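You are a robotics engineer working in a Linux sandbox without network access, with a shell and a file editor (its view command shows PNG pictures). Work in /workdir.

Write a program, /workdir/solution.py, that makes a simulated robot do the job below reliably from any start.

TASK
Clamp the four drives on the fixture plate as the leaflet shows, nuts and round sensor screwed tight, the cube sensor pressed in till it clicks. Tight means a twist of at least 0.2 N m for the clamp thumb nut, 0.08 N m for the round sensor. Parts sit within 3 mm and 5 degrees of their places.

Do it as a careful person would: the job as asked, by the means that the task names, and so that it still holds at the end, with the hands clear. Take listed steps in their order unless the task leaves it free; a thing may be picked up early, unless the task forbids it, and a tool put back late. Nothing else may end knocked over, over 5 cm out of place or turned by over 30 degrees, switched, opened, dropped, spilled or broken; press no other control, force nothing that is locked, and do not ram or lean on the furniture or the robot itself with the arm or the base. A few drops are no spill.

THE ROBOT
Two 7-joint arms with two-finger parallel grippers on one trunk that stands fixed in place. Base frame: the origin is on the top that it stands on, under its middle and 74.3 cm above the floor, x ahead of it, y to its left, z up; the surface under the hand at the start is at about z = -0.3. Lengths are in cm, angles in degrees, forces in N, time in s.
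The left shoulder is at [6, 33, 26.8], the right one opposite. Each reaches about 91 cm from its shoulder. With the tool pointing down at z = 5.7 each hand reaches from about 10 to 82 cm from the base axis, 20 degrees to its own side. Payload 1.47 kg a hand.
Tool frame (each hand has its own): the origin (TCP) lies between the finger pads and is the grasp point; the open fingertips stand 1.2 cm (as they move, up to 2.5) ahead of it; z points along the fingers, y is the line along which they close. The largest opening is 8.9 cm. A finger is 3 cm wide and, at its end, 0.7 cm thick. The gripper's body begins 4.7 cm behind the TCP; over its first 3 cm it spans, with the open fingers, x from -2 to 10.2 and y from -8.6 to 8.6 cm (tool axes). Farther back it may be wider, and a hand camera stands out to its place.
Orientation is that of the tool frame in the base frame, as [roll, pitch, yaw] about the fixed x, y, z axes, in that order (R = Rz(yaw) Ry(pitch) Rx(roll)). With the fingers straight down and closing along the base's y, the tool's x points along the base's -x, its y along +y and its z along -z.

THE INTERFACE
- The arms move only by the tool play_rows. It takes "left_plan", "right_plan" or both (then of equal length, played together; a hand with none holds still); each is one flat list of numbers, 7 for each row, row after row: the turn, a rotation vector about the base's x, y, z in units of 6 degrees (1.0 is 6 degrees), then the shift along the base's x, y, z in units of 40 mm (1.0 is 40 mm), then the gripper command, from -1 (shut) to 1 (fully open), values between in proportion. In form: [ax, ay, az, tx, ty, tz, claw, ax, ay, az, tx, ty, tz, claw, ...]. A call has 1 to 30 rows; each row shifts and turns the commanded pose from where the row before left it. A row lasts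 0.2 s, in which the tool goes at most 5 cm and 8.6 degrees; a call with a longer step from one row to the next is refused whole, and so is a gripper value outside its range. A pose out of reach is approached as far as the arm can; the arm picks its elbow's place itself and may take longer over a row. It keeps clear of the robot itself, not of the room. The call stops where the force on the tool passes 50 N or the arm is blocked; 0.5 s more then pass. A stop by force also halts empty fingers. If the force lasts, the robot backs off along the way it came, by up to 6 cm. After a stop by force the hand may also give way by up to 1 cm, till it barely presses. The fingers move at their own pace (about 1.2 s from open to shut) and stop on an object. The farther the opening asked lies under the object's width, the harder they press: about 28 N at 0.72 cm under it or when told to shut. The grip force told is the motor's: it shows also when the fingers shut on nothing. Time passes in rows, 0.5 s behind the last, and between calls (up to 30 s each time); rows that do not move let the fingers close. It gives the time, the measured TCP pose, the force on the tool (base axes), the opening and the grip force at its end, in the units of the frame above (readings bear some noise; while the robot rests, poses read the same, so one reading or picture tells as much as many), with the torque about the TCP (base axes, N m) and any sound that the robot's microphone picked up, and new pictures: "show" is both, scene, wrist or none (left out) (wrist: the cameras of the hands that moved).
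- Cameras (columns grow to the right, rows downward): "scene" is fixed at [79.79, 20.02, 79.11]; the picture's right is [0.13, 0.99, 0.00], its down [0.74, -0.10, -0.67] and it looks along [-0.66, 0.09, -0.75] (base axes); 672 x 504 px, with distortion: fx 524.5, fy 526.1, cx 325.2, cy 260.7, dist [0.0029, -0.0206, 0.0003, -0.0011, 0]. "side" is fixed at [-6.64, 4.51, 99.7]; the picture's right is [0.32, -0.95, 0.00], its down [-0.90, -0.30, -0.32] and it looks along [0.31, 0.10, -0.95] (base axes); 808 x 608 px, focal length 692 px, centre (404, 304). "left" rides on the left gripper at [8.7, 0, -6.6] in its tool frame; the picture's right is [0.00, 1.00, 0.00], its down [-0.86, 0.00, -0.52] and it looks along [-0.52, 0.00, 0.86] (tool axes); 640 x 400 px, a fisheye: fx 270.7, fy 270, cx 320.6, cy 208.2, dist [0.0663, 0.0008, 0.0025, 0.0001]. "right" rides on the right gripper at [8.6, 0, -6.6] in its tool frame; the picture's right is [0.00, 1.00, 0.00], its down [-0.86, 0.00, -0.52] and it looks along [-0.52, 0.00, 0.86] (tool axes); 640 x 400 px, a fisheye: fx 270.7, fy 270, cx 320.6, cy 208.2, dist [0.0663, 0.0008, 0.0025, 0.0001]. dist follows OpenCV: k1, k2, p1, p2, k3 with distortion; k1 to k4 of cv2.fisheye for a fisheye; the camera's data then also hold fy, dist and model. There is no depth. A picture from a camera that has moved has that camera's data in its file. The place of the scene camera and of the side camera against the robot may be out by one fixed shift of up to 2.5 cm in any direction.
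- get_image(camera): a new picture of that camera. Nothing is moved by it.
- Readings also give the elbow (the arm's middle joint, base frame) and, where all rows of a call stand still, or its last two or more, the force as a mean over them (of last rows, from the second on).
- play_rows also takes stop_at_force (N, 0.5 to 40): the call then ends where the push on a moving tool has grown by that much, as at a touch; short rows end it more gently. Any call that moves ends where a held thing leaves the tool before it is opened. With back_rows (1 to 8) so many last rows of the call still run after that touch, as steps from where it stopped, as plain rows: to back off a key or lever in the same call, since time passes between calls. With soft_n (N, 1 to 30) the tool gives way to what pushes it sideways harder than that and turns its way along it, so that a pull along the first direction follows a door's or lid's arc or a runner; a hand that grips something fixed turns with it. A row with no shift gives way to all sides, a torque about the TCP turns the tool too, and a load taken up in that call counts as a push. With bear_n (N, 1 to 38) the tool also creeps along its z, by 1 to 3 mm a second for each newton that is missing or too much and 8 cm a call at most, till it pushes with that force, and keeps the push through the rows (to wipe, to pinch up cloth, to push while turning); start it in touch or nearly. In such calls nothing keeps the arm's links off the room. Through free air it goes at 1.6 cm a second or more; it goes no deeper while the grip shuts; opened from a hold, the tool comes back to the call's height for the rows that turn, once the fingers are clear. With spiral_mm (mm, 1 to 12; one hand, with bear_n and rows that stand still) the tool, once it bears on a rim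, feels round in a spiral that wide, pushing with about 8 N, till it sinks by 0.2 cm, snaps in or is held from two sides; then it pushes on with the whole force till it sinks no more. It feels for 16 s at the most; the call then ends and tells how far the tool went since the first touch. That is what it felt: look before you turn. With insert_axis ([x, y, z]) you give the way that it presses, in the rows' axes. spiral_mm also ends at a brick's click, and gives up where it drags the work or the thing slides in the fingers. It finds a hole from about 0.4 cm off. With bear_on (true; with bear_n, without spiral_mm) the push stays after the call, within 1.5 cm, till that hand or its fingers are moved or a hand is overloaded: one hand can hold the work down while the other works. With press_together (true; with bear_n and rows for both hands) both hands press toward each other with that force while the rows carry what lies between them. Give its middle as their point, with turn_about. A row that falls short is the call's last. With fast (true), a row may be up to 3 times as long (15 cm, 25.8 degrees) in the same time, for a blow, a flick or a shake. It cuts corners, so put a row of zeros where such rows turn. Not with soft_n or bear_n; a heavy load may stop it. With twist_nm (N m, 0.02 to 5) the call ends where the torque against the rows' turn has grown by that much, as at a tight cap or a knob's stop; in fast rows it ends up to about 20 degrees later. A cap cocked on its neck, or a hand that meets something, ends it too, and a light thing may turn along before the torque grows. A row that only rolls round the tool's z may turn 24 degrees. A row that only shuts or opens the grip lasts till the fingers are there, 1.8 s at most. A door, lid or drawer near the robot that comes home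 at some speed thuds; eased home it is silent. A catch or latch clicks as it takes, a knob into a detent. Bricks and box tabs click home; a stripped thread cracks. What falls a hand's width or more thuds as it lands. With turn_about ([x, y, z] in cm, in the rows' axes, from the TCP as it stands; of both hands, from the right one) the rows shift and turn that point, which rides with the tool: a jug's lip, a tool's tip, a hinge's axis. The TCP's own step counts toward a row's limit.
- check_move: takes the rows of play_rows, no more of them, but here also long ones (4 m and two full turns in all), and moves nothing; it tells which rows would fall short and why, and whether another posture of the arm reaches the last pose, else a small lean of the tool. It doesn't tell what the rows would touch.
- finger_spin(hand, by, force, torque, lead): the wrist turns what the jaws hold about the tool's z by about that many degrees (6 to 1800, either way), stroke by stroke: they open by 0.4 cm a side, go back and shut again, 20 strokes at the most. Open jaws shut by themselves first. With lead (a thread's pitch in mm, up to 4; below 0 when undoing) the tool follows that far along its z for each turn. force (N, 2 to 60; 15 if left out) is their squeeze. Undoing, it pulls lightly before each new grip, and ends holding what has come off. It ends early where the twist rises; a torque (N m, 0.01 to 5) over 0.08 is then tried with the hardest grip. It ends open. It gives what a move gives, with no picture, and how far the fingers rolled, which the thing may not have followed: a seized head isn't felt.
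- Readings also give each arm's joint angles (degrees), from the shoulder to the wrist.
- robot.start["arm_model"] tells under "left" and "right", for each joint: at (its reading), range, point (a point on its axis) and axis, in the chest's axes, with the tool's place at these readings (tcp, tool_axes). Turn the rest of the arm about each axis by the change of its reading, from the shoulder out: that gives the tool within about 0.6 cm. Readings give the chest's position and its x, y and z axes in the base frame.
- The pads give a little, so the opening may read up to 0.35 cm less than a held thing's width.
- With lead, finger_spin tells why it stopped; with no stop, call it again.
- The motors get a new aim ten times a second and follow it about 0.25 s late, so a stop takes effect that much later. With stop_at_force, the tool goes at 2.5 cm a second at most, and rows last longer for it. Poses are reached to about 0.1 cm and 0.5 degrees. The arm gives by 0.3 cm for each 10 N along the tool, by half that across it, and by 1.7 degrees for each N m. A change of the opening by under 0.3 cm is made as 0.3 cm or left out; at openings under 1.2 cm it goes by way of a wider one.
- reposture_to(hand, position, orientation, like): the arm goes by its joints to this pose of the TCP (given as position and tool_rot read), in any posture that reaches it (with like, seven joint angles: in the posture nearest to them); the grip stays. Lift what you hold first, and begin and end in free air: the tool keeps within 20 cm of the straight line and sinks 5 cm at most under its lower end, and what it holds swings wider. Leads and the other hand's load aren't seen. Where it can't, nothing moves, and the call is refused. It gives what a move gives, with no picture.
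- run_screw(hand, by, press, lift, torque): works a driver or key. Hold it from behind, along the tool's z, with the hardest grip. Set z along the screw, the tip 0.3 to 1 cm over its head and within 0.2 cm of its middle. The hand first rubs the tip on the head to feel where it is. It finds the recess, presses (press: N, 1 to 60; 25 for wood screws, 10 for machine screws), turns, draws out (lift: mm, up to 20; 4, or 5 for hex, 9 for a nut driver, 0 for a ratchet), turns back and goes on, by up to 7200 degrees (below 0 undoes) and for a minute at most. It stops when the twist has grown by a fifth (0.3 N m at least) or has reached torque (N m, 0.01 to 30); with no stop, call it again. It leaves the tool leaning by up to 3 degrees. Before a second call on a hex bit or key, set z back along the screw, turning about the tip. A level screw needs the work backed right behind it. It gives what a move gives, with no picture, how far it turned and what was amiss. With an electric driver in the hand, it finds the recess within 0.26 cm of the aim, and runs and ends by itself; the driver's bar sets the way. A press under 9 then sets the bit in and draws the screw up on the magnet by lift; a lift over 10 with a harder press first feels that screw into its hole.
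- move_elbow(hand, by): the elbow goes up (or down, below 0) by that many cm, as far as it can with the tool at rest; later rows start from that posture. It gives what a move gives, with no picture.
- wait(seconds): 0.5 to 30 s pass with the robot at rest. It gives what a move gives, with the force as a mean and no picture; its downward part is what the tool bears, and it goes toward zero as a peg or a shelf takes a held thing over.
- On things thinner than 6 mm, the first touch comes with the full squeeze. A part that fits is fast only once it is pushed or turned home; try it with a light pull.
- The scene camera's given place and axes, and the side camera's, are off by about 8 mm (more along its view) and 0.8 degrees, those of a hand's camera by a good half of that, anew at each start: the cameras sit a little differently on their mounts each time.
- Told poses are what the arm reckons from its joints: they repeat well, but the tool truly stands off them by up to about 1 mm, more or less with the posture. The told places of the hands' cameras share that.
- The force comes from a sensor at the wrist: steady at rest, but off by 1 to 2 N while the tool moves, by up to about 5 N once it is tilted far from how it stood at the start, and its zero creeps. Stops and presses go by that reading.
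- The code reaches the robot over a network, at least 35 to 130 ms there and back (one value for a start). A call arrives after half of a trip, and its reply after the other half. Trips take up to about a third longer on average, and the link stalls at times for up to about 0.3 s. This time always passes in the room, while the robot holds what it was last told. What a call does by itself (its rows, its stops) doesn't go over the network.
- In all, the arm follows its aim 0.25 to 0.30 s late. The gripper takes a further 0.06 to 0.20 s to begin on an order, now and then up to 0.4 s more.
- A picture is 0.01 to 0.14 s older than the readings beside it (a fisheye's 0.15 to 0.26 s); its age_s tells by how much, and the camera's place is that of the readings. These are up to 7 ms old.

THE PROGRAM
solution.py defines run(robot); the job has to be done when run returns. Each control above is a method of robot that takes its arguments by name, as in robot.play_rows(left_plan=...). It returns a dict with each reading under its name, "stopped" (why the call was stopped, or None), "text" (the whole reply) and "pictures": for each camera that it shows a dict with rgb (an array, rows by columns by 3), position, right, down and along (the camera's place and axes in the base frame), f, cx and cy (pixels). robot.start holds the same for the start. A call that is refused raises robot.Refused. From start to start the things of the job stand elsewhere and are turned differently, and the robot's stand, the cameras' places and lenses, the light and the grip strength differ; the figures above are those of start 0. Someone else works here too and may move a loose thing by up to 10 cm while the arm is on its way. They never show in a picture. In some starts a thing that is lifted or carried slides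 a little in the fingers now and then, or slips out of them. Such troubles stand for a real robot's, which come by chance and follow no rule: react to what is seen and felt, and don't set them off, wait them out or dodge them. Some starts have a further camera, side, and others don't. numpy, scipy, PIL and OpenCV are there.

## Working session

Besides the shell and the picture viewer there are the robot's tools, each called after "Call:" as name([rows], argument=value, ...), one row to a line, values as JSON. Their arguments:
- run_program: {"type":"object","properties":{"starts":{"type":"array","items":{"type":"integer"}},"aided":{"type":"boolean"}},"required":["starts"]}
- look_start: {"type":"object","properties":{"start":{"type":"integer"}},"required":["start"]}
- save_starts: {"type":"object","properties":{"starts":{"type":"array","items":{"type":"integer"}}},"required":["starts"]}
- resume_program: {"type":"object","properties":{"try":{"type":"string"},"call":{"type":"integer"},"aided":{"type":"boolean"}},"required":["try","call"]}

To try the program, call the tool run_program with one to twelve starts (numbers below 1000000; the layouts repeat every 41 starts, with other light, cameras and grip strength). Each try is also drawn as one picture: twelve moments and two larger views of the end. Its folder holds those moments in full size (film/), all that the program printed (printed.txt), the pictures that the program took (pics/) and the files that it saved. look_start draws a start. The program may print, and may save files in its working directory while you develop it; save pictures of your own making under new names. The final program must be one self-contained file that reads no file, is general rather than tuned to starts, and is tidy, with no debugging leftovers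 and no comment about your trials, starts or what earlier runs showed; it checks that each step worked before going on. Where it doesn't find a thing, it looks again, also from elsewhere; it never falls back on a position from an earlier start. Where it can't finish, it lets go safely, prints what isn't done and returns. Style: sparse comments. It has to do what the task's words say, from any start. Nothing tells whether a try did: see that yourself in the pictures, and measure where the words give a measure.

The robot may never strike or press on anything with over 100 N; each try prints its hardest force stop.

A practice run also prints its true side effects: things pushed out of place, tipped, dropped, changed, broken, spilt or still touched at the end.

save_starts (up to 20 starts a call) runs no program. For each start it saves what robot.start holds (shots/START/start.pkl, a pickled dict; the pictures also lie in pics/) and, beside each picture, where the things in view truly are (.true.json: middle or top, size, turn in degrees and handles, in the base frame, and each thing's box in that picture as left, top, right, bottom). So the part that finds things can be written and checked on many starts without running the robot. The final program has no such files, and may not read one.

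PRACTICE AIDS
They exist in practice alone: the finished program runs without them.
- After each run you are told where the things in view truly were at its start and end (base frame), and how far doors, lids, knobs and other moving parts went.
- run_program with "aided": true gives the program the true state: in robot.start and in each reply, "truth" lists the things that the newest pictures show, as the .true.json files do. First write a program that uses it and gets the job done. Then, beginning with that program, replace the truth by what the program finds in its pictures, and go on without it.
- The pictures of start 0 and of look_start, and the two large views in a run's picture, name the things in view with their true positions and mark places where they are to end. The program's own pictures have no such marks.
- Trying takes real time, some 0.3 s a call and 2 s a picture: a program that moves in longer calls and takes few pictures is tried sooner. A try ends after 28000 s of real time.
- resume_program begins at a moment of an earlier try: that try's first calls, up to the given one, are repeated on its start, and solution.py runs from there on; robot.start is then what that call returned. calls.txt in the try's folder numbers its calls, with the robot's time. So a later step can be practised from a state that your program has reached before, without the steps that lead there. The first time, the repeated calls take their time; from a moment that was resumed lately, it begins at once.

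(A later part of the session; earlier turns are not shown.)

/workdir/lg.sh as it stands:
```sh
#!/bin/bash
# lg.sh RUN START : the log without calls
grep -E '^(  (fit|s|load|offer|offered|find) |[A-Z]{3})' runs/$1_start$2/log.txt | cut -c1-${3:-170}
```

```bash
cd /workdir && ./lg.sh 016 6 150 | awk '/STEP clamp bar/{f=1} f' | head -120
```

```text
STEP clamp bar call 512 t 957.5
PLAN clamp bar sweep 0 ('left', 'cost 1.7', 'open 4.20', 'seat', array([23.39, 46.17,  8.93])) 1s
  fit v103 clamp bar 1 0.25 e0.84 p0.71 s0.60 n152 moved [ 0.02 -0.   -0.04] off[ 0.06  0.01 -0.09] yaw-0.3 tilt0.5/0
  fit v104 clamp bar 1 0.25 e0.72 p0.71 s0.51 n232 moved [-0.03  0.04  0.05] off[ 0.03  0.05 -0.04] yaw-0.3 tilt0.4/0
  fit v104 clamp bar 2 0.08 e0.75 p0.77 s0.58 n383 moved [ 0.01 -0.01 -0.01] off[ 0.04  0.04 -0.05] yaw-0.3 tilt0.5/0
TROUBLE the left arm finds no way to [24. 46. 17.]
  load v105 close e0.56 n245 wide e0.56  by [ 0.02 -0.04 -0.04] 0.2 off[0.02 0.04 0.03] yaw-0.1 tilt0.3/0
  load v106 close e0.61 n245 wide e0.60  by [-0.    0.02  0.1 ] 0.2 off[-0.02  0.09 -0.06] yaw-0.1 tilt0.4/0
  offer [38.57 48.58  2.82]
  offered [ 0.04 -0.04 -0.01]
  fit v107 clamp bar 1 0.08 e0.73 p0.73 s0.53 n232 moved [ 0.02 -0.    0.04] off[ 0.09 -0.   -0.02] yaw-0.1 tilt0.2/0
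LOCATE clamp bar
  fit v111 fixture plate 4 0.25 e0.61 p0.89 s0.54 n490 moved [-0.07 -0.02  0.13] off[-0.08  0.03  0.08] yaw0.5 tilt0.2/0
  fit v111 clamp bar 4 0.25 e0.76 p0.90 s0.68 n366 moved [-0.04 -0.03 -0.05] off[ 0.04 -0.03 -0.07] yaw-0.0 tilt0.2/0
  fit v111 clamp bar 4 0.25 e0.76 p0.90 s0.68 n366 moved [ 0.01 -0.07 -0.02] off[ 0.04 -0.03 -0.07] yaw-0.0 tilt0.2/0
  fit v111 clamp bar 4 0.25 e0.13 p0.24 s0.03 n365 moved [ 0.42 -0.34 -0.34] off[-14.69  -2.27   8.69] yaw-77.9 tilt1.4/0
  fit v111 clamp bar 4 0.25 e0.14 p0.27 s0.04 n372 moved [ 0.28 -0.05  0.07] off[-14.84  -1.98  10.09] yaw-78.6 tilt0.7/0
LOCATED clamp bar [38.54 48.07  0.63] off[ 0.04 -0.03 -0.07] yaw-0.0 tilt0.2/0
PLAN clamp bar sweep 0 ('left', 'cost 1.7', 'open 4.20', 'seat', array([23.32, 46.14,  9.06])) 1s
  fit v112 clamp bar 1 0.25 e0.84 p0.96 s0.81 n150 moved [ 0.   -0.01 -0.04] off[ 0.05 -0.04 -0.11] yaw-0.1 tilt0.5/0
  fit v113 clamp bar 1 0.25 e0.81 p0.96 s0.78 n207 moved [-0.02  0.    0.06] off[ 0.02 -0.04 -0.06] yaw-0.0 tilt0.5/0
  fit v113 clamp bar 2 0.08 e0.81 p0.97 s0.79 n358 moved [ 0.01  0.   -0.  ] off[ 0.03 -0.04 -0.06] yaw-0.0 tilt0.5/0
  fit v114 fixture plate 1 0.2 e0.58 p0.99 s0.57 n89 moved [ 0.01  0.13 -0.04] off[-0.07  0.16  0.04] yaw-0.3 tilt0.2/0
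  load v114 close e0.69 n200 wide e0.69  by [-0.04 -0.03 -0.09] 0.2 off[-0.01  0.05  0.08] yaw-0.4 tilt0.3/1
  load v115 close e0.70 n201 wide e0.70  by [0.02 0.02 0.04] 0.1 off[ 0.03 -0.02  0.02] yaw-0.5 tilt0.3/0
  fit v115 fixture plate 2 0.12 e0.63 p0.98 s0.61 n154 moved [ 0.02 -0.09 -0.02] off[-0.05  0.07  0.02] yaw0.3 tilt0.1/0
  offer [23.7  46.2  11.98]
  offered [-0.04 -0.04  0.05]
  fit v116 clamp bar 1 0.08 e0.75 p0.98 s0.74 n196 moved [-0.    0.01  0.03] off[ 0.05 -0.01  0.03] yaw0.3 tilt0.1/0
DONE clamp bar [0.01 0.03 0.17]
STEP first thumb nut call 576 t 1060.2
PLAN first thumb nut sweep 30 ('left', 'cost 0.0', 'open 3.86', 'seat', array([30.54, 46.6 , 10.2 ])) 1s
  fit v117 first thumb nut 1 0.25 e0.65 p0.93 s0.61 n35 moved [-0.06  0.03  0.04] off[-0.08 -0.    0.09] yaw63.3 tilt0.7/0
  fit v118 first thumb nut 1 0.25 e0.71 p0.97 s0.68 n56 moved [0.02 0.   0.1 ] off[-0.06 -0.    0.18] yaw62.8 tilt2.3/0
  fit v118 first thumb nut 2 0.08 e0.69 p0.95 s0.66 n92 moved [0.   0.03 0.04] off[-0.06  0.02  0.22] yaw62.7 tilt2.6/0
TROUBLE the left arm finds no way to [31. 47. 17.]
  load v119 close e0.69 n61 wide e0.70  by [ 0.03 -0.01  0.02] 1.0 off[0.02 0.05 0.19] yaw61.5 tilt1.8/0
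  load v120 close e0.69 n62 wide e0.69  by [-0.   -0.    0.01] 0.4 off[0.05 0.13 0.14] yaw61.6 tilt2.4/1
  offer [22.71 23.88  2.96]
  offered [-0.06  0.03 -0.05]
  fit v121 first thumb nut 1 0.08 e0.71 p0.95 s0.67 n56 moved [ 0.05 -0.03  0.02] off[-0.07  0.02  0.18] yaw60.3 tilt2.6/0
LOCATE first thumb nut
  fit v125 first thumb nut 4 0.25 e0.73 p0.91 s0.66 n115 moved [ 0.03 -0.06 -0.12] off[-0.04 -0.04  0.07] yaw59.3 tilt1.1/0
  fit v125 first thumb nut 4 0.25 e0.72 p0.91 s0.66 n115 moved [ 0.02 -0.06 -0.15] off[-0.04 -0.04  0.07] yaw60.4 tilt1.3/0
  fit v125 first thumb nut 4 0.25 e0.12 p0.05 s0.01 n60 moved [ 0.13  0.06 -0.24] off[ 7.86 15.36 10.11] yaw84.2 tilt4.8/0
  fit v125 first thumb nut 4 0.25 e0.14 p0.05 s0.01 n74 moved [-0.27  0.14  0.45] off[ 7.47 15.44 11.75] yaw87.0 tilt8.5/0
  fit v125 second thumb nut 4 0.25 e0.71 p0.92 s0.65 n114 moved [-0.    0.03  0.  ] off[-0.02  0.    0.06] yaw-30.8 tilt1.4/0
  fit v125 cube sensor 4 0.25 e0.63 p0.82 s0.52 n90 moved [ 0.02 -0.   -0.02] off[-0.02 -0.07  0.01] yaw-7.5 tilt91.6/90
  fit v125 board 4 0.25 e0.76 p0.96 s0.73 n474 moved [0.06 0.   0.02] off[ 0.05  0.04 -0.11] yaw-0.1 tilt1.1/0
LOCATED first thumb nut [22.67 23.56  0.87] off[-0.03 -0.04  0.07] yaw59.3 tilt1.7/0
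PLAN first thumb nut sweep 30 ('left', 'cost 0.0', 'open 3.86', 'seat', array([30.54, 46.6 , 10.2 ])) 1s
  fit v126 first thumb nut 1 0.25 e0.63 p0.94 s0.59 n35 moved [-0.05  0.03  0.04] off[-0.08 -0.01  0.1 ] yaw60.7 tilt0.5/0
  fit v127 first thumb nut 1 0.25 e0.03 p0.05 s0.00 n56 moved [ 0.29 -0.05  0.  ] off[ 4.91 -4.26  0.1 ] yaw63.4 tilt0.6/0
TROUBLE the first thumb nut is no longer where it was
LOCATE first thumb nut
  fit v131 first thumb nut 4 0.25 e0.02 p0.05 s0.00 n115 moved [ 0.08 -0.19  0.23] off[ 4.7  -4.4   0.33] yaw63.7 tilt0.5/0
  fit v131 first thumb nut 4 0.25 e0.02 p0.05 s0.00 n117 moved [ 0.1  -0.26  0.24] off[ 4.74 -4.44  0.46] yaw64.0 tilt1.7/0
  fit v131 first thumb nut 4 0.25 e0.12 p0.05 s0.01 n60 moved [ 0.09  0.05 -0.24] off[ 7.82 15.35 10.11] yaw84.6 tilt5.2/0
  fit v131 first thumb nut 4 0.25 e0.15 p0.05 s0.01 n71 moved [-0.29  0.14  0.51] off[ 7.44 15.44 11.81] yaw85.7 tilt7.6/0
  fit v131 second thumb nut 4 0.25 e0.70 p0.91 s0.64 n114 moved [-0.01  0.02 -0.04] off[-0.03  0.02  0.02] yaw-29.3 tilt1.9/0
  fit v131 cube sensor 4 0.25 e0.61 p0.83 s0.50 n92 moved [ 0.01  0.   -0.03] off[-0.01 -0.06 -0.02] yaw-14.9 tilt92.5/90
  fit v131 board 4 0.25 e0.76 p0.96 s0.73 n473 moved [ 0.02  0.01 -0.02] off[ 0.07  0.05 -0.13] yaw-0.1 tilt1.4/0
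  find first thumb nut True ([0.92, 0.88, 0.73], [0.62, 0.39, 0.36, 0.38]) s0.62 1s
LOCATED first thumb nut [18.04 27.88  0.84] off[0.04 0.08 0.04] yaw-22.0 tilt2.9/0
PLAN first thumb nut sweep 30 ('left', 'cost 0.0', 'open 3.86', 'seat', array([30.54, 46.6 , 10.2 ])) 0s
  fit v132 first thumb nut 1 0.25 e0.71 p0.95 s0.68 n35 moved [-0.01 -0.    0.04] off[0.02 0.08 0.08] yaw-22.4 tilt3.3/0
  fit v133 first thumb nut 1 0.25 e0.69 p0.94 s0.65 n55 moved [-0.   -0.02  0.04] off[0.02 0.06 0.12] yaw-24.3 tilt2.9/0
  fit v133 first thumb nut 2 0.08 e0.70 p0.94 s0.66 n91 moved [-0.02 -0.01  0.03] off[0.   0.06 0.14] yaw-24.5 tilt2.9/0
TROUBLE the fingers did not close on the first thumb nut
LOCATE first thumb nut
  fit v137 first thumb nut 4 0.25 e0.72 p0.90 s0.65 n112 moved [ 0.04  0.02 -0.04] off[0.04 0.08 0.1 ] yaw-24.8 tilt3.2/0
  fit v137 first thumb nut 4 0.25 e0.02 p0.05 s0.00 n119 moved [-0.32 -0.09 -0.15] off[ 4.32 -4.27  0.07] yaw63.6 tilt2.4/0
  fit v137 first thumb nut 4 0.25 e0.15 p0.05 s0.01 n62 moved [ 0.07 -0.24 -0.68] off[ 7.81 15.07  9.67] yaw84.5 tilt0.4/0
  fit v137 first thumb nut 4 0.25 e0.07 p0.05 s0.00 n82 moved [0.09 0.19 0.47] off[ 7.83 15.49 11.77] yaw85.0 tilt1.2/0
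  fit v137 second thumb nut 4 0.25 e0.70 p0.93 s0.65 n117 moved [0.02 0.01 0.05] off[-0.01  0.03  0.08] yaw-27.6 tilt3.3/0
LOCATED first thumb nut [18.04 27.88  0.9 ] off[0.04 0.08 0.1 ] yaw-24.9 tilt3.7/0
PLAN first thumb nut sweep 30 ('left', 'cost 0.0', 'open 3.86', 'seat', array([30.54, 46.6 , 10.2 ])) 1s
  fit v138 first thumb nut 1 0.25 e0.63 p0.87 s0.55 n35 moved [-0.    0.01  0.02] off[0.04 0.09 0.12] yaw-24.4 tilt3.4/0
  fit v139 first thumb nut 1 0.25 e0.60 p0.93 s0.56 n55 moved [-0.02 -0.03  0.03] off[0.02 0.07 0.15] yaw-25.1 tilt1.9/0
  fit v139 first thumb nut 2 0.08 e0.62 p0.90 s0.56 n91 moved [0.03 0.   0.04] off[0.05 0.07 0.19] yaw-26.0 tilt1.6/0
TROUBLE the left arm finds no way to [31. 47. 17.]
  load v140 close e0.62 n59 wide e0.62  by [ 0.02 -0.02  0.04] 0.1 off[0.06 0.07 0.15] yaw-22.8 tilt1.7/1
  load v141 close e0.61 n58 wide e0.61  by [-0.01  0.   -0.02] 0.3 off[ 0.05 -0.    0.16] yaw-22.7 tilt1.5/1
  offer [18.18 27.87  2.92]
  offered [ 0.01 -0.01  0.02]
  fit v142 first thumb nut 1 0.08 e0.61 p0.91 s0.56 n56 moved [-0.06  0.02 -0.04] off[0.01 0.09 0.16] yaw-22.7 tilt1.2/0
LOCATE first thumb nut
  fit v146 first thumb nut 4 0.25 e0.72 p0.90 s0.65 n113 moved [-0.01 -0.01 -0.1 ] off[0.01 0.08 0.06] yaw-23.0 tilt2.8/0
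  fit v146 first thumb nut 4 0.25 e0.72 p0.90 s0.65 n112 moved [-0.05  0.01 -0.12] off[0.01 0.09 0.07] yaw-23.0 tilt2.8/0
  fit v146 first thumb nut 4 0.25 e0.13 p0.05 s0.01 n77 moved [ 0.08 -0.21 -0.69] off[ 7.81 15.09  9.66] yaw85.8 tilt0.8/0
  fit v146 first thumb nut 4 0.25 e0.07 p0.05 s0.00 n83 moved [0.07 0.13 0.52] off[ 7.81 15.43 11.82] yaw85.7 tilt0.6/0
  fit v146 second thumb nut 4 0.25 e0.69 p0.92 s0.64 n117 moved [ 0.01  0.02 -0.01] off[-0.    0.05  0.06] yaw-26.9 tilt4.0/0
LOCATED first thumb nut [18.01 27.89  0.87] off[0.01 0.09 0.07] yaw-22.9 tilt3.1/0
PLAN first thumb nut sweep 30 ('left', 'cost 0.0', 'open 3.86', 'seat', array([30.54, 46.6 , 10.2 ])) 1s
  fit v147 first thumb nut 1 0.25 e0.61 p0.89 s0.54 n35 moved [-0.04 -0.01  0.02] off[-0.03  0.08  0.08] yaw-23.0 tilt2.6/0
  fit v148 first thumb nut 1 0.25 e0.60 p0.93 s0.56 n56 moved [-0.   -0.02  0.04] off[-0.03  0.06  0.13] yaw-22.9 tilt1.7/0
  fit v148 first thumb nut 2 0.08 e0.61 p0.89 s0.55 n92 moved [ 0.02 -0.    0.03] off[-0.01  0.06  0.15] yaw-22.4 tilt1.4/0
TROUBLE the left arm finds no way to [30. 47. 17.]
  load v149 close e0.62 n58 wide e0.63  by [ 0.03 -0.02  0.02] 0.0 off[0.06 0.02 0.08] yaw-22.6 tilt1.4/0
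  load v150 close e0.62 n59 wide e0.63  by [-0.02  0.02 -0.01] 0.4 off[-0.02  0.05  0.09] yaw-22.6 tilt1.0/0
  offer [17.9  27.8   2.89]
  offered [-0.    0.07  0.  ]
  fit v151 first thumb nut 1 0.08 e0.60 p0.92 s0.55 n56 moved [-0.01  0.   -0.04] off[-0.01  0.03  0.12] yaw-22.7 tilt1.5/0
LOCATE first thumb nut
  fit v155 first thumb nut 4 0.25 e0.72 p0.89 s0.65 n113 moved [-0.01  0.01 -0.05] off[-0.02  0.04  0.07] yaw-22.8 tilt3.1/0
  fit v155 first thumb nut 4 0.25 e0.72 p0.89 s0.65 n114 moved [-0.01  0.08 -0.08] off[-0.02  0.04  0.07] yaw-22.4 tilt3.1/0
  fit v155 first thumb nut 4 0.25 e0.15 p0.05 s0.01 n62 moved [ 0.05 -0.21 -0.72] off[ 7.79 15.09  9.63] yaw85.7 tilt0.5/0
  fit v155 first thumb nut 4 0.25 e0.06 p0.05 s0.00 n83 moved [0.01 0.28 0.2 ] off[ 7.75 15.58 11.5 ] yaw86.7 tilt1.3/0
  fit v155 second thumb nut 4 0.25 e0.69 p0.92 s0.64 n117 moved [-0.01 -0.03  0.01] off[-0.01  0.02  0.07] yaw-26.1 tilt3.6/0
LOCATED first thumb nut [17.98 27.94  0.87] off[-0.02  0.04  0.07] yaw-22.8 tilt3.4/0
PLAN first thumb nut sweep 30 ('left', 'cost 0.0', 'open 3.86', 'seat', array([30.54, 46.6 , 10.2 ])) 0s
  fit v156 first thumb nut 1 0.25 e0.62 p0.89 s0.55 n35 moved [-0.04 -0.    0.02] off[-0.06  0.04  0.08] yaw-23.1 tilt3.2/0
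  fit v157 first thumb nut 1 0.25 e0.59 p0.93 s0.55 n56 moved [ 0.04 -0.01  0.04] off[-0.02  0.03  0.12] yaw-23.9 tilt1.7/0
  fit v157 first thumb nut 2 0.08 e0.60 p0.91 s0.54 n91 moved [-0.01 -0.01 -0.01] off[-0.03  0.02  0.11] yaw-24.6 tilt1.7/0
TROUBLE the left arm finds no way to [30. 47. 17.]
  load v158 close e0.62 n58 wide e0.62  by [-0.   -0.02 -0.02] 0.6 off[0.05 0.05 0.09] yaw-23.7 tilt1.4/0
  load v159 close e0.63 n60 wide e0.63  by [ 0.   -0.02  0.01] 0.2 off[0.04 0.07 0.08] yaw-23.7 tilt1.7/1
  offer [17.94 27.84  2.82]
  offered [-0.03  0.03 -0.  ]
  fit v160 first thumb nut 1 0.08 e0.60 p0.92 s0.55 n56 moved [-0.01 -0.04  0.02] off[0.03 0.02 0.13] yaw-23.1 tilt1.5/0
```

```bash
cd /workdir && ./lg.sh 016 0 150 | awk '/STEP clamp bar/{f=1} f' | head -70
```

```text
STEP clamp bar call 607 t 1160.5
PLAN clamp bar sweep 0 ('left', 'cost 0.0', 'open 4.20', 'seat', array([14.31, 13.57,  8.92])) 1s
  fit v115 clamp bar 1 0.25 e0.87 p0.97 s0.85 n156 moved [ 0.05 -0.1  -0.15] off[-0.01  0.04 -0.17] yaw0.3 tilt0.5/0
  fit v116 clamp bar 1 0.25 e0.85 p0.96 s0.81 n226 moved [-0.   -0.05  0.05] off[-0.01 -0.01 -0.12] yaw0.3 tilt0.5/0
  fit v116 clamp bar 2 0.08 e0.84 p0.97 s0.82 n383 moved [ 0.    0.01 -0.  ] off[-0.01  0.   -0.12] yaw0.3 tilt0.5/0
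  fit v117 fixture plate 1 0.2 e0.54 p0.98 s0.53 n95 moved [-0.13 -0.15  0.09] off[-0.11 -0.05  0.14] yaw0.2 tilt0.2/0
  load v117 close e0.73 n233 wide e0.73  by [-0.   -0.03  0.16] 0.4 off[ 0.01 -0.    0.  ] yaw0.1 tilt1.2/1
  load v118 close e0.72 n233 wide e0.72  by [-0.01  0.    0.05] 0.2 off[-0.01 -0.1  -0.09] yaw0.2 tilt0.1/0
  fit v118 fixture plate 2 0.12 e0.53 p0.99 s0.52 n248 moved [ 0.04 -0.   -0.09] off[-0.07 -0.05  0.04] yaw0.4 tilt0.5/0
  offer [14.21 13.57 11.92]
  offered [ 0.   -0.02 -0.04]
  fit v119 clamp bar 1 0.08 e0.72 p0.95 s0.68 n216 moved [0.   0.16 0.11] off[0.   0.14 0.13] yaw0.1 tilt1.0/0
DONE clamp bar [0.17 0.11 0.97]
STEP first thumb nut call 631 t 1195.8
PLAN first thumb nut sweep 30 ('left', 'cost 0.0', 'open 3.86', 'seat', array([13.27, 20.62, 10.06])) 1s
  fit v120 first thumb nut 1 0.25 e0.59 p0.94 s0.55 n35 moved [-0.04  0.07  0.03] off[-0.05  0.09  0.05] yaw60.8 tilt3.1/0
  fit v121 first thumb nut 1 0.25 e0.58 p0.90 s0.52 n57 moved [-0.   -0.01  0.  ] off[-0.05  0.08  0.05] yaw61.0 tilt1.6/0
  fit v121 first thumb nut 2 0.08 e0.58 p0.91 s0.53 n93 moved [ 0.01 -0.    0.01] off[-0.04  0.08  0.07] yaw61.1 tilt1.5/0
TROUBLE the left arm finds no way to [13. 21. 17.]
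  load v122 close e0.53 n78 wide e0.53  by [ 0.03 -0.02  0.11] 0.3 off[-0.01  0.08  0.04] yaw61.0 tilt1.1/0
  load v123 close e0.52 n78 wide e0.52  by [ 0.01  0.01 -0.01] 0.4 off[0.   0.05 0.12] yaw61.1 tilt1.2/0
  offer [17.15 -0.22  2.67]
  offered [ 0.04 -0.03  0.01]
  fit v124 first thumb nut 1 0.08 e0.55 p0.91 s0.50 n58 moved [-0.   -0.01  0.06] off[0.   0.05 0.13] yaw60.8 tilt0.9/0
LOCATE first thumb nut
  fit v128 fixture plate 4 0.25 e0.51 p0.63 s0.33 n440 moved [0.   0.11 0.08] off[-0.07  0.06  0.13] yaw0.3 tilt0.4/0
  fit v128 first thumb nut 4 0.25 e0.66 p0.86 s0.56 n112 moved [-0.03  0.04 -0.02] off[-0.03  0.09  0.11] yaw62.4 tilt0.8/0
  fit v128 first thumb nut 4 0.25 e0.66 p0.86 s0.57 n112 moved [0.01 0.01 0.04] off[-0.03  0.09  0.11] yaw62.6 tilt1.0/0
  fit v128 first thumb nut 4 0.25 e0.13 p0.05 s0.01 n59 moved [-0.25  0.34 -0.19] off[-4.18 21.27 10.12] yaw45.4 tilt1.5/0
  fit v128 first thumb nut 4 0.25 e0.15 p0.05 s0.01 n58 moved [-0.25  0.28  0.06] off[-4.18 21.21 11.32] yaw46.3 tilt4.4/0
  fit v128 board 4 0.25 e0.72 p0.96 s0.70 n480 moved [0.02 0.05 0.03] off[-0.02  0.05 -0.05] yaw-0.4 tilt0.8/0
  find fixture plate False ([0.24, 0.22, 0.21], [0.05, 0.05, 0.04, 0.04, 0.07, 0.07, 0.03, 0.03, 0.03, 0.02, 0.01, 0.01]) s0.06 3s
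LOCATED first thumb nut [17.17 -0.21  0.81] off[-0.03  0.09  0.11] yaw62.8 tilt0.8/0
PLAN first thumb nut sweep 30 ('left', 'cost 0.0', 'open 3.86', 'seat', array([13.27, 20.62, 10.06])) 1s
  fit v129 first thumb nut 1 0.25 e0.64 p0.92 s0.58 n36 moved [0.02 0.02 0.01] off[-0.01  0.11  0.12] yaw62.6 tilt1.6/0
  fit v130 first thumb nut 1 0.25 e0.58 p0.90 s0.52 n57 moved [-0.   -0.04 -0.01] off[-0.02  0.07  0.11] yaw62.4 tilt0.9/0
  fit v130 first thumb nut 2 0.08 e0.59 p0.91 s0.54 n93 moved [-0.01  0.02 -0.02] off[-0.02  0.09  0.09] yaw62.3 tilt1.1/0
TROUBLE the left arm finds no way to [13. 21. 17.]
  load v131 close e0.53 n77 wide e0.54  by [-0.02 -0.02  0.04] 0.0 off[-0.11  0.04  0.03] yaw62.4 tilt1.1/0
  load v132 close e0.52 n77 wide e0.53  by [ 0.04 -0.   -0.03] 0.1 off[-0.03  0.12  0.12] yaw62.4 tilt0.9/0
  offer [17.21 -0.26  2.69]
  offered [-0.   -0.01 -0.01]
  fit v133 first thumb nut 1 0.08 e0.56 p0.89 s0.49 n58 moved [0.   0.01 0.04] off[-0.03  0.09  0.12] yaw62.0 tilt0.9/0
LOCATE first thumb nut
  fit v137 fixture plate 4 0.25 e0.54 p0.65 s0.35 n440 moved [0.01 0.11 0.09] off[-0.06  0.06  0.13] yaw0.3 tilt0.4/0
  fit v137 first thumb nut 4 0.25 e0.63 p0.85 s0.54 n112 moved [-0.01  0.01 -0.02] off[-0.04  0.1   0.11] yaw63.1 tilt1.0/0
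  fit v137 first thumb nut 4 0.25 e0.63 p0.85 s0.54 n112 moved [-0.02  0.01  0.02] off[-0.04  0.1   0.11] yaw63.1 tilt1.0/0
  fit v137 first thumb nut 4 0.25 e0.11 p0.05 s0.01 n65 moved [-0.17  0.32 -0.14] off[-4.1  21.25 10.18] yaw46.3 tilt1.4/0
  fit v137 first thumb nut 4 0.25 e0.14 p0.05 s0.01 n62 moved [-0.06  0.22  0.1 ] off[-3.99 21.15 11.36] yaw46.3 tilt5.0/0
  fit v137 board 4 0.25 e0.72 p0.96 s0.70 n479 moved [ 0.01 -0.01  0.02] off[-0.01  0.04 -0.03] yaw-0.4 tilt0.9/0
  find fixture plate False ([0.24, 0.23, 0.21], [0.06, 0.06, 0.04, 0.04, 0.06, 0.06, 0.03, 0.03, 0.03, 0.02, 0.01, 0.01]) s0.06 3s
LOCATED first thumb nut [17.16 -0.2   0.81] off[-0.04  0.1   0.11] yaw63.3 tilt1.0/0
PLAN first thumb nut sweep 30 ('left', 'cost 0.0', 'open 3.86', 'seat', array([13.27, 20.62, 10.06])) 1s
  fit v138 first thumb nut 1 0.25 e0.62 p0.94 s0.59 n36 moved [ 0.01 -0.    0.01] off[-0.02  0.1   0.12] yaw63.5 tilt1.6/0
  fit v139 first thumb nut 1 0.25 e0.60 p0.91 s0.54 n57 moved [-0.01 -0.02 -0.  ] off[-0.03  0.08  0.12] yaw61.7 tilt0.9/0
  fit v139 first thumb nut 2 0.08 e0.60 p0.91 s0.54 n93 moved [0. 0. 0.] off[-0.03  0.08  0.12] yaw61.5 tilt1.1/0
TROUBLE the left arm finds no way to [13. 21. 17.]
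  load v140 close e0.54 n77 wide e0.55  by [-0.01 -0.01  0.03] 0.2 off[-0.02  0.05  0.1 ] yaw61.7 tilt0.8/0
  load v141 close e0.53 n77 wide e0.53  by [ 0.01 -0.    0.  ] 0.2 off[-0.04 -0.    0.05] yaw61.6 tilt0.6/0
  offer [17.25 -0.3   2.74]
  offered [ 0.01  0.03 -0.  ]
  fit v142 first thumb nut 1 0.08 e0.58 p0.91 s0.53 n58 moved [-0.04  0.01  0.03] off[0.04 0.02 0.14] yaw61.1 tilt0.5/0
LOCATE first thumb nut
  fit v146 fixture plate 4 0.25 e0.53 p0.62 s0.33 n439 moved [0.   0.11 0.06] off[-0.06  0.06  0.1 ] yaw0.3 tilt0.3/0
  fit v146 first thumb nut 4 0.25 e0.64 p0.85 s0.55 n111 moved [-0.05  0.03 -0.07] off[-0.01  0.06  0.07] yaw62.3 tilt0.8/0
  fit v146 first thumb nut 4 0.25 e0.65 p0.85 s0.55 n111 moved [-0.08  0.07 -0.05] off[-0.01  0.06  0.07] yaw62.6 tilt0.8/0
  fit v146 first thumb nut 4 0.25 e0.10 p0.05 s0.00 n72 moved [ 0.04 -0.08  0.12] off[-3.79 20.75 10.43] yaw44.9 tilt4.5/0
  fit v146 first thumb nut 4 0.25 e0.14 p0.05 s0.01 n57 moved [0.3  0.17 0.37] off[-3.53 21.   11.63] yaw45.7 tilt1.0/0
  fit v146 board 4 0.25 e0.72 p0.97 s0.69 n475 moved [-0.   -0.01 -0.01] off[-0.01  0.03 -0.04] yaw-0.4 tilt0.9/0
  find fixture plate False ([0.23, 0.21, 0.2], [0.05, 0.06, 0.04, 0.04, 0.06, 0.05, 0.03, 0.03, 0.04, 0.03, 0.01, 0.01]) s0.05 3s
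```

```bash
cd /workdir && awk '/STEP first thumb nut/{f=1} f' runs/016_start6/log.txt | cut -c1-230 | head -40; echo; awk '/STEP first thumb nut/{f=1} f' runs/016_start0/log.txt | cut -c1-230 | head -30; grep -B6 "fingers did not close" runs/016_start6/log.txt | cut -c1-230
```

```text
STEP first thumb nut call 576 t 1060.2
PLAN first thumb nut sweep 30 ('left', 'cost 0.0', 'open 3.86', 'seat', array([30.54, 46.6 , 10.2 ])) 1s
   #577 1063.3 l repost  p[49.43,23.07,33.17] r[114.0,-9.5,46.4] F[-0.1,-1.3,0.2] T[0.03,0.01,0.21] w4.16/0.0 q[53,-46,-38,156,57,2,-7] d3 
   #578 1065.7 l repost  p[22.67,23.57,16.86] r[180.0,-1.0,81.4] F[0.6,-0.9,0.3] T[0.15,0.08,-0.01] w4.16/0.1 q[113,-48,-52,152,140,-69,-9] d3 
   #579 1067.1 l play_r1  p[22.67,23.56,16.85] r[-179.9,-1.0,81.4] F[0.4,-1.0,0.3] T[0.15,0.06,-0.01] w3.84/0.1  
  fit v117 first thumb nut 1 0.25 e0.65 p0.93 s0.61 n35 moved [-0.06  0.03  0.04] off[-0.08 -0.    0.09] yaw63.3 tilt0.7/0
   #582 1073.2 l play_r21 {stop_at_force: 5.0} p[22.69,23.71,6.77] r[-179.5,0.3,80.4] F[0.2,-0.9,0.4] T[0.15,0.04,0.0] w3.84/0.0  
  fit v118 first thumb nut 1 0.25 e0.71 p0.97 s0.68 n56 moved [0.02 0.   0.1 ] off[-0.06 -0.    0.18] yaw62.8 tilt2.3/0
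  fit v118 first thumb nut 2 0.08 e0.69 p0.95 s0.66 n92 moved [0.   0.03 0.04] off[-0.06  0.02  0.22] yaw62.7 tilt2.6/0
   #585 1076.9 l play_r8 {stop_at_force: 5.0} p[22.67,23.86,2.94] r[-179.5,2.3,80.0] F[0.1,-0.9,0.4] T[0.14,0.02,-0.01] w3.84/0.0  
   #586 1078.3 l play_r1  p[22.66,23.86,2.94] r[-179.5,2.3,79.5] F[0.1,-1.2,0.4] T[0.16,0.03,-0.01] w2.62/28.3  
   #587 1080.2 l play_r6 {stop_at_force: 38} p[22.68,23.82,5.46] r[-179.5,2.3,79.5] F[0.2,-1.0,-0.3] T[0.15,0.04,-0.01] w2.62/28.6  
   #588 1082.4 l play_r8  p[22.62,23.84,16.92] r[-179.7,2.5,79.5] F[0.1,-0.8,-0.6] T[0.13,0.03,-0.01] w2.62/28.3  
   REFUSED reposture_to it found no way there; nothing moved [ 42. -43. -27. 156.  69.  -6.  26.] [50.1 29.1 34.2]
   REFUSED reposture_to it found no way there; nothing moved [ 31. -44. -17. 155.  76.  -5.  20.] [49.1 30.7 36.6]
   REFUSED reposture_to it found no way there; nothing moved [ 52. -44. -37. 155.  62.  -5.  32.] [50.7 26.7 32.8]
   REFUSED reposture_to it found no way there; nothing moved [ 22. -47.  -8. 155.  83.  -3.  14.] [47.9 31.5 39.7]
   REFUSED reposture_to it found no way there; nothing moved [ 61. -48. -46. 155.  55.  -2.  38.] [50.7 23.5 32.5]
TROUBLE the left arm finds no way to [31. 47. 17.]
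   #589 1084.2 l repost  p[22.72,23.88,16.83] r[-179.6,2.4,79.5] F[0.2,-0.8,-0.3] T[0.13,0.02,-0.01] w2.62/28.4 q[108,-49,-51,152,142,-67,-16] d2 
  load v119 close e0.69 n61 wide e0.70  by [ 0.03 -0.01  0.02] 1.0 off[0.02 0.05 0.19] yaw61.5 tilt1.8/0
   #592 1091.5 l play_r27 {stop_at_force: 5.0} p[22.72,23.86,3.92] r[-179.9,3.5,79.6] F[0.4,-0.9,0.0] T[0.15,0.06,-0.01] w2.62/27.7  
  load v120 close e0.69 n62 wide e0.69  by [-0.   -0.    0.01] 0.4 off[0.05 0.13 0.14] yaw61.6 tilt2.4/1
  offer [22.71 23.88  2.96]
   #595 1093.7 l play_r1 {stop_at_force: 8} p[22.71,23.88,3.87] r[-179.8,4.0,79.6] F[0.2,-0.9,-0.1] T[0.14,0.04,-0.01] w2.62/27.4  
   #596 1095.5 l play_r5 {stop_at_force: 4} p[22.65,23.91,2.91] r[-179.8,3.9,79.6] F[0.2,-1.1,-0.1] T[0.16,0.03,-0.01] w2.62/28.1  stopped in row 5 (left hand): the force on the tool changed by as much as was asked; the commanded 
  offered [-0.06  0.03 -0.05]
   #597 1096.7 l play_r1  p[22.65,23.91,2.9] r[-179.8,3.9,79.6] F[0.0,-0.9,0.4] T[0.14,0.0,-0.01] w3.84/0.0  
   #598 1099.0 l play_r8 {stop_at_force: 8} p[22.71,23.84,6.92] r[-179.8,3.9,79.6] F[0.4,-1.1,0.4] T[0.16,0.07,-0.02] w3.84/0.0  
  fit v121 first thumb nut 1 0.08 e0.71 p0.95 s0.67 n56 moved [ 0.05 -0.03  0.02] off[-0.07  0.02  0.18] yaw60.3 tilt2.6/0
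   #601 1102.2 l play_r6  p[22.71,23.87,16.46] r[-179.8,4.0,79.6] F[0.1,-1.0,0.3] T[0.16,0.03,-0.01] w3.84/0.0  
LOCATE first thumb nut
   #602 1104.5 l repost  p[37.33,6.54,37.46] r[110.5,-31.6,18.1] F[0.3,-1.0,0.6] T[0.06,0.05,0.13] w3.84/0.0 q[67,-52,-20,159,78,1,-38] d0 
   #603 1106.7 l repost  p[22.61,16.52,19.58] r[180.0,-6.2,-90.1] F[0.3,-0.9,0.4] T[0.13,0.05,-0.01] w3.84/0.0 q[30,-55,10,164,14,67,-60] d1 
   #604 1108.3 l play_r1  p[22.62,16.51,19.59] r[180.0,-6.2,-90.1] F[0.3,-1.0,0.2] T[0.14,0.06,-0.01] w8.83/0.0  
   #607 1111.5 l repost  p[20.52,23.57,19.58] r[-179.9,-6.1,179.9] F[0.1,-0.9,0.3] T[0.13,0.02,-0.02] w8.83/0.1 q[80,-79,-38,163,-31,94,-110] d2 
   #610 1115.6 l repost  p[29.76,23.62,19.5] r[-179.9,-6.1,0.3] F[0.4,-1.0,0.1] T[0.17,0.06,0.01] w8.83/0.1 q[-19,-62,37,161,34,71,-7] d2 
   #613 1119.9 l repost  p[22.62,30.73,19.57] r[179.9,-6.1,89.9] F[0.3,-0.7,0.4] T[0.11,0.06,-0.01] w8.83/0.0 q[10,-69,5,168,-2,82,102] d0 
  fit v125 first thumb nut 4 0.25 e0.73 p0.91 s0.66 n115 moved [ 0.03 -0.06 -0.12] off[-0.04 -0.04  0.07] yaw59.3 tilt1.1/0
  fit v125 first thumb nut 4 0.25 e0.72 p0.91 s0.66 n115 moved [ 0.02 -0.06 -0.15] off[-0.04 -0.04  0.07] yaw60.4 tilt1.3/0

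STEP first thumb nut call 631 t 1195.8
PLAN first thumb nut sweep 30 ('left', 'cost 0.0', 'open 3.86', 'seat', array([13.27, 20.62, 10.06])) 1s
   #632 1200.0 l repost  p[17.24,-0.3,16.77] r[178.8,2.1,-37.1] F[0.7,-0.8,-0.6] T[0.11,0.14,0.02] w4.16/0.0 q[82,-18,-11,145,-2,54,35] d3 
   #633 1201.4 l play_r1  p[17.25,-0.3,16.76] r[178.8,2.1,-37.1] F[0.5,-0.8,-0.6] T[0.11,0.11,0.02] w3.84/0.0  
  fit v120 first thumb nut 1 0.25 e0.59 p0.94 s0.55 n35 moved [-0.04  0.07  0.03] off[-0.05  0.09  0.05] yaw60.8 tilt3.1/0
   #636 1207.3 l play_r21 {stop_at_force: 5.0} p[17.46,-0.31,6.63] r[179.0,2.8,-37.1] F[0.4,-0.9,-0.8] T[0.12,0.1,0.02] w3.84/0.0  
  fit v121 first thumb nut 1 0.25 e0.58 p0.90 s0.52 n57 moved [-0.   -0.01  0.  ] off[-0.05  0.08  0.05] yaw61.0 tilt1.6/0
  fit v121 first thumb nut 2 0.08 e0.58 p0.91 s0.53 n93 moved [ 0.01 -0.    0.01] off[-0.04  0.08  0.07] yaw61.1 tilt1.5/0
   #639 1210.7 l play_r8 {stop_at_force: 5.0} p[17.23,-0.15,2.57] r[179.8,1.6,-37.1] F[0.5,-0.9,-0.8] T[0.14,0.1,0.02] w3.84/0.0  
   #640 1211.9 l play_r1  p[17.22,-0.15,2.69] r[179.8,1.6,-37.1] F[0.2,-0.6,-0.8] T[0.11,0.08,0.01] w2.72/28.1  
   #641 1213.5 l play_r5 {stop_at_force: 38} p[17.27,-0.21,5.14] r[179.8,1.6,-37.0] F[0.4,-1.2,-1.2] T[0.17,0.09,0.01] w2.72/27.9  
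   #642 1215.7 l play_r8  p[17.25,-0.19,16.53] r[179.9,1.6,-37.1] F[0.4,-1.5,-1.2] T[0.22,0.08,0.02] w2.72/28.0  
   #643 1218.2 l repost  p[24.86,-8.77,28.39] r[130.9,-30.7,-13.7] F[0.2,-1.2,-1.6] T[-0.03,0.02,0.0] w2.72/27.9 q[93,-28,-18,152,78,-2,-35] d1 
   REFUSED reposture_to it found no way there; nothing moved [ 106.  -39.  -28.  158.  160.  -59. -108.] [13.2 20.7 16.5]
   REFUSED reposture_to it found no way there; nothing moved [126. -48. -37. 160. 150. -65. -90.] [13.2 20.7 16.5]
   REFUSED reposture_to it found no way there; nothing moved [143. -61. -43. 162. 142. -75. -72.] [13.2 20.7 16.5]
   REFUSED reposture_to it found no way there; nothing moved [ 125.   36. -117.  154.  -76.  -46.   96.] [42.1  8.9 19.9]
TROUBLE the left arm finds no way to [13. 21. 17.]
   REFUSED reposture_to it found no way there; nothing moved [ 60. -18.  11. 145.   5.  54.  30.] [17.2 -0.2 16.6]
   #644 1221.2 l repost  p[17.18,-0.18,16.52] r[-179.9,1.6,-36.9] F[0.7,-1.2,-1.5] T[0.17,0.13,0.02] w2.72/27.3 q[41,-20,29,145,13,55,24] d0 
  load v122 close e0.53 n78 wide e0.53  by [ 0.03 -0.02  0.11] 0.3 off[-0.01  0.08  0.04] yaw61.0 tilt1.1/0
   #647 1228.3 l play_r27 {stop_at_force: 5.0} p[17.21,-0.26,3.61] r[179.8,2.1,-36.9] F[0.7,-1.2,-1.6] T[0.18,0.13,0.02] w2.72/27.4  
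  load v123 close e0.52 n78 wide e0.52  by [ 0.01  0.01 -0.01] 0.4 off[0.   0.05 0.12] yaw61.1 tilt1.2/0
  offer [17.15 -0.22  2.67]
   #650 1230.3 l play_r1 {stop_at_force: 8} p[17.19,-0.27,3.61] r[-179.8,2.3,-36.9] F[0.3,-1.1,-1.3] T[0.17,0.07,0.02] w2.72/27.8  
   #651 1232.0 l play_r5 {stop_at_force: 4} p[17.19,-0.25,2.68] r[-179.8,2.3,-36.9] F[0.5,-0.9,-0.6] T[0.12,0.1,0.03] w2.72/27.6  stopped in row 5 (left hand): the force on the tool changed by as much as was asked; the commanded p
  offered [ 0.04 -0.03  0.01]
   #652 1233.2 l play_r1  p[17.19,-0.25,2.68] r[-179.8,2.3,-36.9] F[0.9,-1.1,-0.8] T[0.16,0.15,0.03] w3.88/0.1  
   #653 1235.4 l play_r8 {stop_at_force: 8} p[17.11,-0.23,6.68] r[-179.8,2.2,-36.9] F[0.6,-1.0,-0.6] T[0.14,0.11,0.01] w3.88/0.1  
  fit v124 first thumb nut 1 0.08 e0.55 p0.91 s0.50 n58 moved [-0.   -0.01  0.06] off[0.   0.05 0.13] yaw60.8 tilt0.9/0
  fit v132 first thumb nut 1 0.25 e0.71 p0.95 s0.68 n35 moved [-0.01 -0.    0.04] off[0.02 0.08 0.08] yaw-22.4 tilt3.3/0
   #644 1171.4 l play_r21 {stop_at_force: 5.0} p[17.76,27.6,6.74] r[178.5,2.7,-156.4] F[0.4,-0.9,0.2] T[0.15,0.06,0.0] w3.87/0.1  
  fit v133 first thumb nut 1 0.25 e0.69 p0.94 s0.65 n55 moved [-0.   -0.02  0.04] off[0.02 0.06 0.12] yaw-24.3 tilt2.9/0
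  fit v133 first thumb nut 2 0.08 e0.70 p0.94 s0.66 n91 moved [-0.02 -0.01  0.03] off[0.   0.06 0.14] yaw-24.5 tilt2.9/0
   #647 1174.6 l play_r8 {stop_at_force: 5.0} p[17.86,27.68,4.54] r[178.4,2.7,-157.9] F[0.2,-1.1,0.4] T[0.17,0.03,-0.01] w3.87/0.0  left hand out of reach, approached as far as the arm can: row 6 (row 6: the arm would meet the rob
   #648 1176.2 l play_r1  p[17.87,27.68,4.54] r[178.4,2.7,-157.9] F[0.3,-1.0,0.2] T[0.15,0.06,-0.01] w0.0/22.1  
TROUBLE the fingers did not close on the first thumb nut
```

```bash
cd /workdir && cat t22.py; cat t3.py; cat t13.py; cat dev_truth.py; cat tr.py
```

```text
from dv import *
import re
R=dict(Rb.start);W=World();H={h[0]:Hand(Rb,h,R,W) for h in HANDS};H['l'].other=H['r'];H['r'].other=H['l']
rows=[]
for f in sys.argv[1:]:
    q={};T={};wd={}
    for l in open(f+'/log.txt'):
        m=re.match(r'   #(\d+) \S+ (\w) (\w+) .*?p(\[.*?\]) r(\[.*?\]).* w(\S+)/(\S+) (q\[.*?\])?',l)
        def feat(h,a,b,ok,n):
            arm=H[h].arm;Q=np.linspace(a,b,30);Rr,p=arm.frames(Q);path=p[7];d=unit(path[-1]-path[0]);e=path-path[0];t=np.clip(e@d,0,norm(path[-1]-path[0]))
            C,r,link=arm.spheres(Q)
            self_=min((norm(C[:,link>=4,None]-C[:,None,link<=1])-r[link>=4,None]-r[link<=1]).min(),(norm(C[:,link>=7,None]-C[:,None,link<=3])-r[link>=7,None]-r[link<=3]).min())
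            rows.append((ok,f[-7:],n,h,wd[h],dict(bow=norm(e-t[:,None]*d).max(),sink=min(path[[0,-1],2])-path[:,2].min(),z0=path[0,2],z1=path[-1,2],dq=np.abs(a-b).max(),tilt=np.degrees(np.arccos(-Rr[7][:,2,2])).max(),low=(C[...,2]-r)[:,link>=2].min(),rob=(W.robot_distance(C[:,link>=2])-r[link>=2]).min(),self=self_,q6a=a[5],q6b=b[5],slack=arm.slack(b).min())))
        if m:
            n,h=int(m[1]),m[2];Tn=pose(eval(m[4]),Rotation.from_euler('xyz',eval(m[5]),degrees=True).as_matrix());wd[h]=float(m[6]) if float(m[7])>10 else 0
            if m[8]:
                qn=np.array(eval(m[8][1:]),float)
                if m[3]=='repost' and h in q: feat(h,q[h],qn,True,n)
                q[h]=qn
            elif h in q: q[h]=H[h].arm.follow(q[h],Tn,6)[0][0]
        m=re.match(r'   REFUSED reposture_to.*\[(.*)\] \[(.*)\]',l)
        if m:
            b=np.array(m[1].split(),float);p=np.array(m[2].split(),float);h=min(H,key=lambda h:norm(H[h].arm.forward(b)[:3,3]-p))
            if h in q: feat(h,q[h],b,False,n)
pickle.dump(rows,open('/tmp/rows.pkl','wb'))
K=list(rows[0][5]);print(K)
A=np.array([[r[5][k] for k in K] for r in rows if r[0]]);print(len(A));print(np.percentile(A,[0,2,50,98,100],axis=0).round())
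seen=set()
for r in rows:
    if not r[0] and (r[1],r[2]) not in seen: seen.add((r[1],r[2]));print(*r[1:5],*['%.0f'%v for v in r[5].values()])
print('accepted flips',sum(r[0] and r[5]['q6a']*r[5]['q6b']<0 for r in rows),'refused flips',sum(not r[0] and r[5]['q6a']*r[5]['q6b']<0 for r in rows),'refused',sum(not r[0] for r in rows))
from dv import *
def tight(p,T,g):
    r=[]
    for i,Pt in enumerate(hand_points((g.width,g.opening))):
        Pt=apply(T@g.tool,Pt);m=(.12,.45)[i]
        r+=[(W.distance(Pt,W.parts).min()-m,i,'wall/clutter'),(W.robot_distance(Pt).min()-1-m,i,'robot'),(Pt[:,2].min()-W.level-(0,.7)[i],i,'table')]
        r+=[(q.distance(Pt).min()-m+1e-3,i,q.name) for q in W.parts if q is not p]
    return min(r)
for s in map(int,sys.argv[1:]):
    rb=Rb();rb.start=pickle.load(open(f'shots/{s}/start.pkl','rb'));R=dict(rb.start)
    try: W=true_world(tr.truth(s))
    except KeyError as e: print(s,'missing',e);continue
    H=[Hand(rb,h,R,W) for h in HANDS];H[0].other,H[1].other=H[1],H[0]
    P={p.name:p for p in W.parts};out=[];t0=time.time();n={}
    for st in leaflet_steps(P['plate1']):
        k=st.part.kind;n[k]=n.get(k,0)+1;name=k+str(n[k])
        if name not in P: out.append(name+'?');continue
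        p=P[name];p.lay(p.pose);base=P['plate1'].pose@(shift(z=9.1) if k=='cube' else np.eye(4));S=[base@a for a in st.seats];o=name[:2]+':'
        for i in range(4):
            sw=seat_sweep(H,p,S);b=sw is not None and plan(H,p,S,sw)
            if k=='round' and sw!=45: o+=f'[{sw}]'
            if not b:
                o+='NONE(pick %.2f %d %s;'%max(tight(p,p.pose,g) for g in shifting_grasps(p,side_up(p.pose)))+' place %.2f %d %s)'%max(tight(p,T,g) for g in upright_grasps(p) for T in S[:1]);p.lay(S[0]);break
            o+=b[0].name[0]+('%.0f'%b[1].cost if b[1].cost>.5 else '');p.lay(b[2]);H.sort(key=lambda h:h is not b[0])
            if any(b[2] is T for T in S): break
        if len(o)>5 and not(k in('round','cube') and sum(c in 'lr' for c in o[3:])==2): out.append(o)
    print(s,' '.join(out),round(time.time()-t0),flush=True)
from dv import *
for s in map(int,sys.argv[1:]):
    rb=Rb();rb.start=pickle.load(open(f'shots/{s}/start.pkl','rb'));R=dict(rb.start)
    try: W=true_world(tr.truth(s))
    except KeyError as e: print(s,'missing',e);continue
    H=[Hand(rb,h,R,W) for h in HANDS];H[0].other,H[1].other=H[1],H[0]
    P={p.name:p for p in W.parts};p=Part('round','r');pl=P['plate1'].pose
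    g=next(upright_grasps(p));seat=pl@shift(*BOSS,BOSS_TOP)
    row='';rows={h.name:'' for h in H}
    for a in range(0,360,10):
        T=seat@turn(Z,a)@g.tool
        c=crowding(W,T,g,[P.get('round1')]);row+='#' if not np.isfinite(c) else str(min(9,int(c)))
        for h in H:
            c=h.postures([T])[1].min(initial=np.inf);rows[h.name]+='#' if not np.isfinite(c) else str(min(9,int(c/2)))
    print(s,seat[:2,3].round(),round(yaw_of(pl)),row,*rows.values())
TRUE_KINDS={'fixture plate':'plate','comb block':'comb','red test drive':'red','yellow test drive':'yellow','blue test drive':'blue','green test drive':'green',
 'spacer sleeve':'sleeve','clamp bar':'bar','clamp thumb nut':'nut','round sensor':'round','cube sensor':'cube','peg board':'board'}
def true_pose(t,cube_turn=0):
    k=TRUE_KINDS[t['name']];T=flat(*t['centre'],t['yaw'])
    if t['tilt']>45: T=T@(turn(X,t['tilt']) if k!='cube' else turn(Z,cube_turn)@turn(Y,t['tilt']))
    return T@pose(-SHAPES[k].centre-(k=='board')*.8*Z)
def true_world(things):
    W=World();n={}
    for t in things:
        k=TRUE_KINDS.get(t['name'])
        if k:
            n[k]=n.get(k,0)+1;p=Part(k,k+str(n[k]));p.pose=true_pose(t);W.parts.append(p)
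            if k=='plate': W.level=t['foot_top_z'][0]
    P={p.name:p for p in W.parts}
    if 'board1' not in P:
        b=P['board1']=Part('board','board1');b.pose=pose((P['sleeve1'].pose[:3,3]+P['sleeve2'].pose[:3,3])/2,P['sleeve1'].pose[:3,:3])@shift(0,-6.2,-.6);W.parts.append(b)
    r=Part('rack','rack1');r.pose=P['red1'].pose@shift(-1.3,0,-.6);W.parts.append(r)
    occ=np.zeros(GRID.shape[:2],bool);beh=GRID[...,0]>62
    for t in things:
        if 'leaflet' in t['name']: L=apply(inv(flat(*t['centre'][:2],0,t['yaw']+90)@shift(-t['size'][1]/2)),on_grid(0));beh|=(L[...,0]>-.3)&(abs(L[...,1])<22)
        elif t['name'] not in TRUE_KINDS and 'leaflet' not in t['name'] and 'drive' not in t['name']:
            L=(GRID-t['centre'][:2])@turn(Z,t['yaw'])[:2,:2];occ|=(np.abs(L)<np.array(t['size'][:2])/2+1).all(-1)
    L=apply(inv(P['board1'].pose),np.concatenate([GRID,GRID[...,:1]*0],-1));occ|=(L[...,0]>10)&(np.abs(L[...,1])<10)
    W.bench=GRID[...,1]<max(42,max(p.pose[1,3] for p in W.parts)+3);W.leaflets=ndimage.distance_transform_edt(~beh,(CELL*.866,CELL))-.2;W.bare=ndimage.distance_transform_edt(W.bench&~occ&~beh)*CELL
    W.clutter=ndimage.distance_transform_edt(~occ)*CELL
    return W
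def seats(kind):
    if kind=='comb': return [flat(0,-POCKET_Y,PLATE_TOP,0),flat(0,POCKET_Y,PLATE_TOP,180)]
    if kind in DRIVES: return [shift(SLOTS[DRIVES.index(kind)],0,PLATE_TOP+SLOT_FLOOR)]
    top=SLEEVE_SEAT+SLEEVE_LENGTH
    if kind=='sleeve': return [shift(x,0,SLEEVE_SEAT) for x in(-STUD_X,STUD_X)]
    if kind=='bar': return [shift(z=top)]
    if kind=='nut': return [shift(x,0,top+BAR_THICKNESS) for x in(-STUD_X,STUD_X)]
    if kind=='cube': return [shift(z=top+BAR_THICKNESS)]
    return [shift(*BOSS,BOSS_TOP)]
def ways(kind): return {'bar':(0,180),'cube':(0,90,180,270),'nut':ANY_WAY,'round':range(0,360,15),'sleeve':ANY_WAY}.get(kind,(0,))
def spots(W,part):
    P=np.array([(x,y,W.level+.3) for x in np.arange(18,48,1.5) for y in np.arange(-20,70,1.5)])
    d=np.minimum(np.minimum(W.distance(P,[part],10),W.robot_distance(P)-6),9);c=(9-d)*.6+norm(P-part.centre)/20;out=[]
    for i in np.argsort(c):
        if d[i]>3 and all(norm(P[i]-q)>5 for q,_ in out): out.append((P[i],c[i]))
    return out[:6]
import json,glob,pickle,os
def truth(s):
    out=[]
    for f in sorted(glob.glob(f'shots/{s}/pics/000_*.true.json')):
        for t in json.load(open(f))['things']:
            if not any(t['name']==o['name'] and t['centre']==o['centre'] for o in out): out.append(t)
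    return out
```

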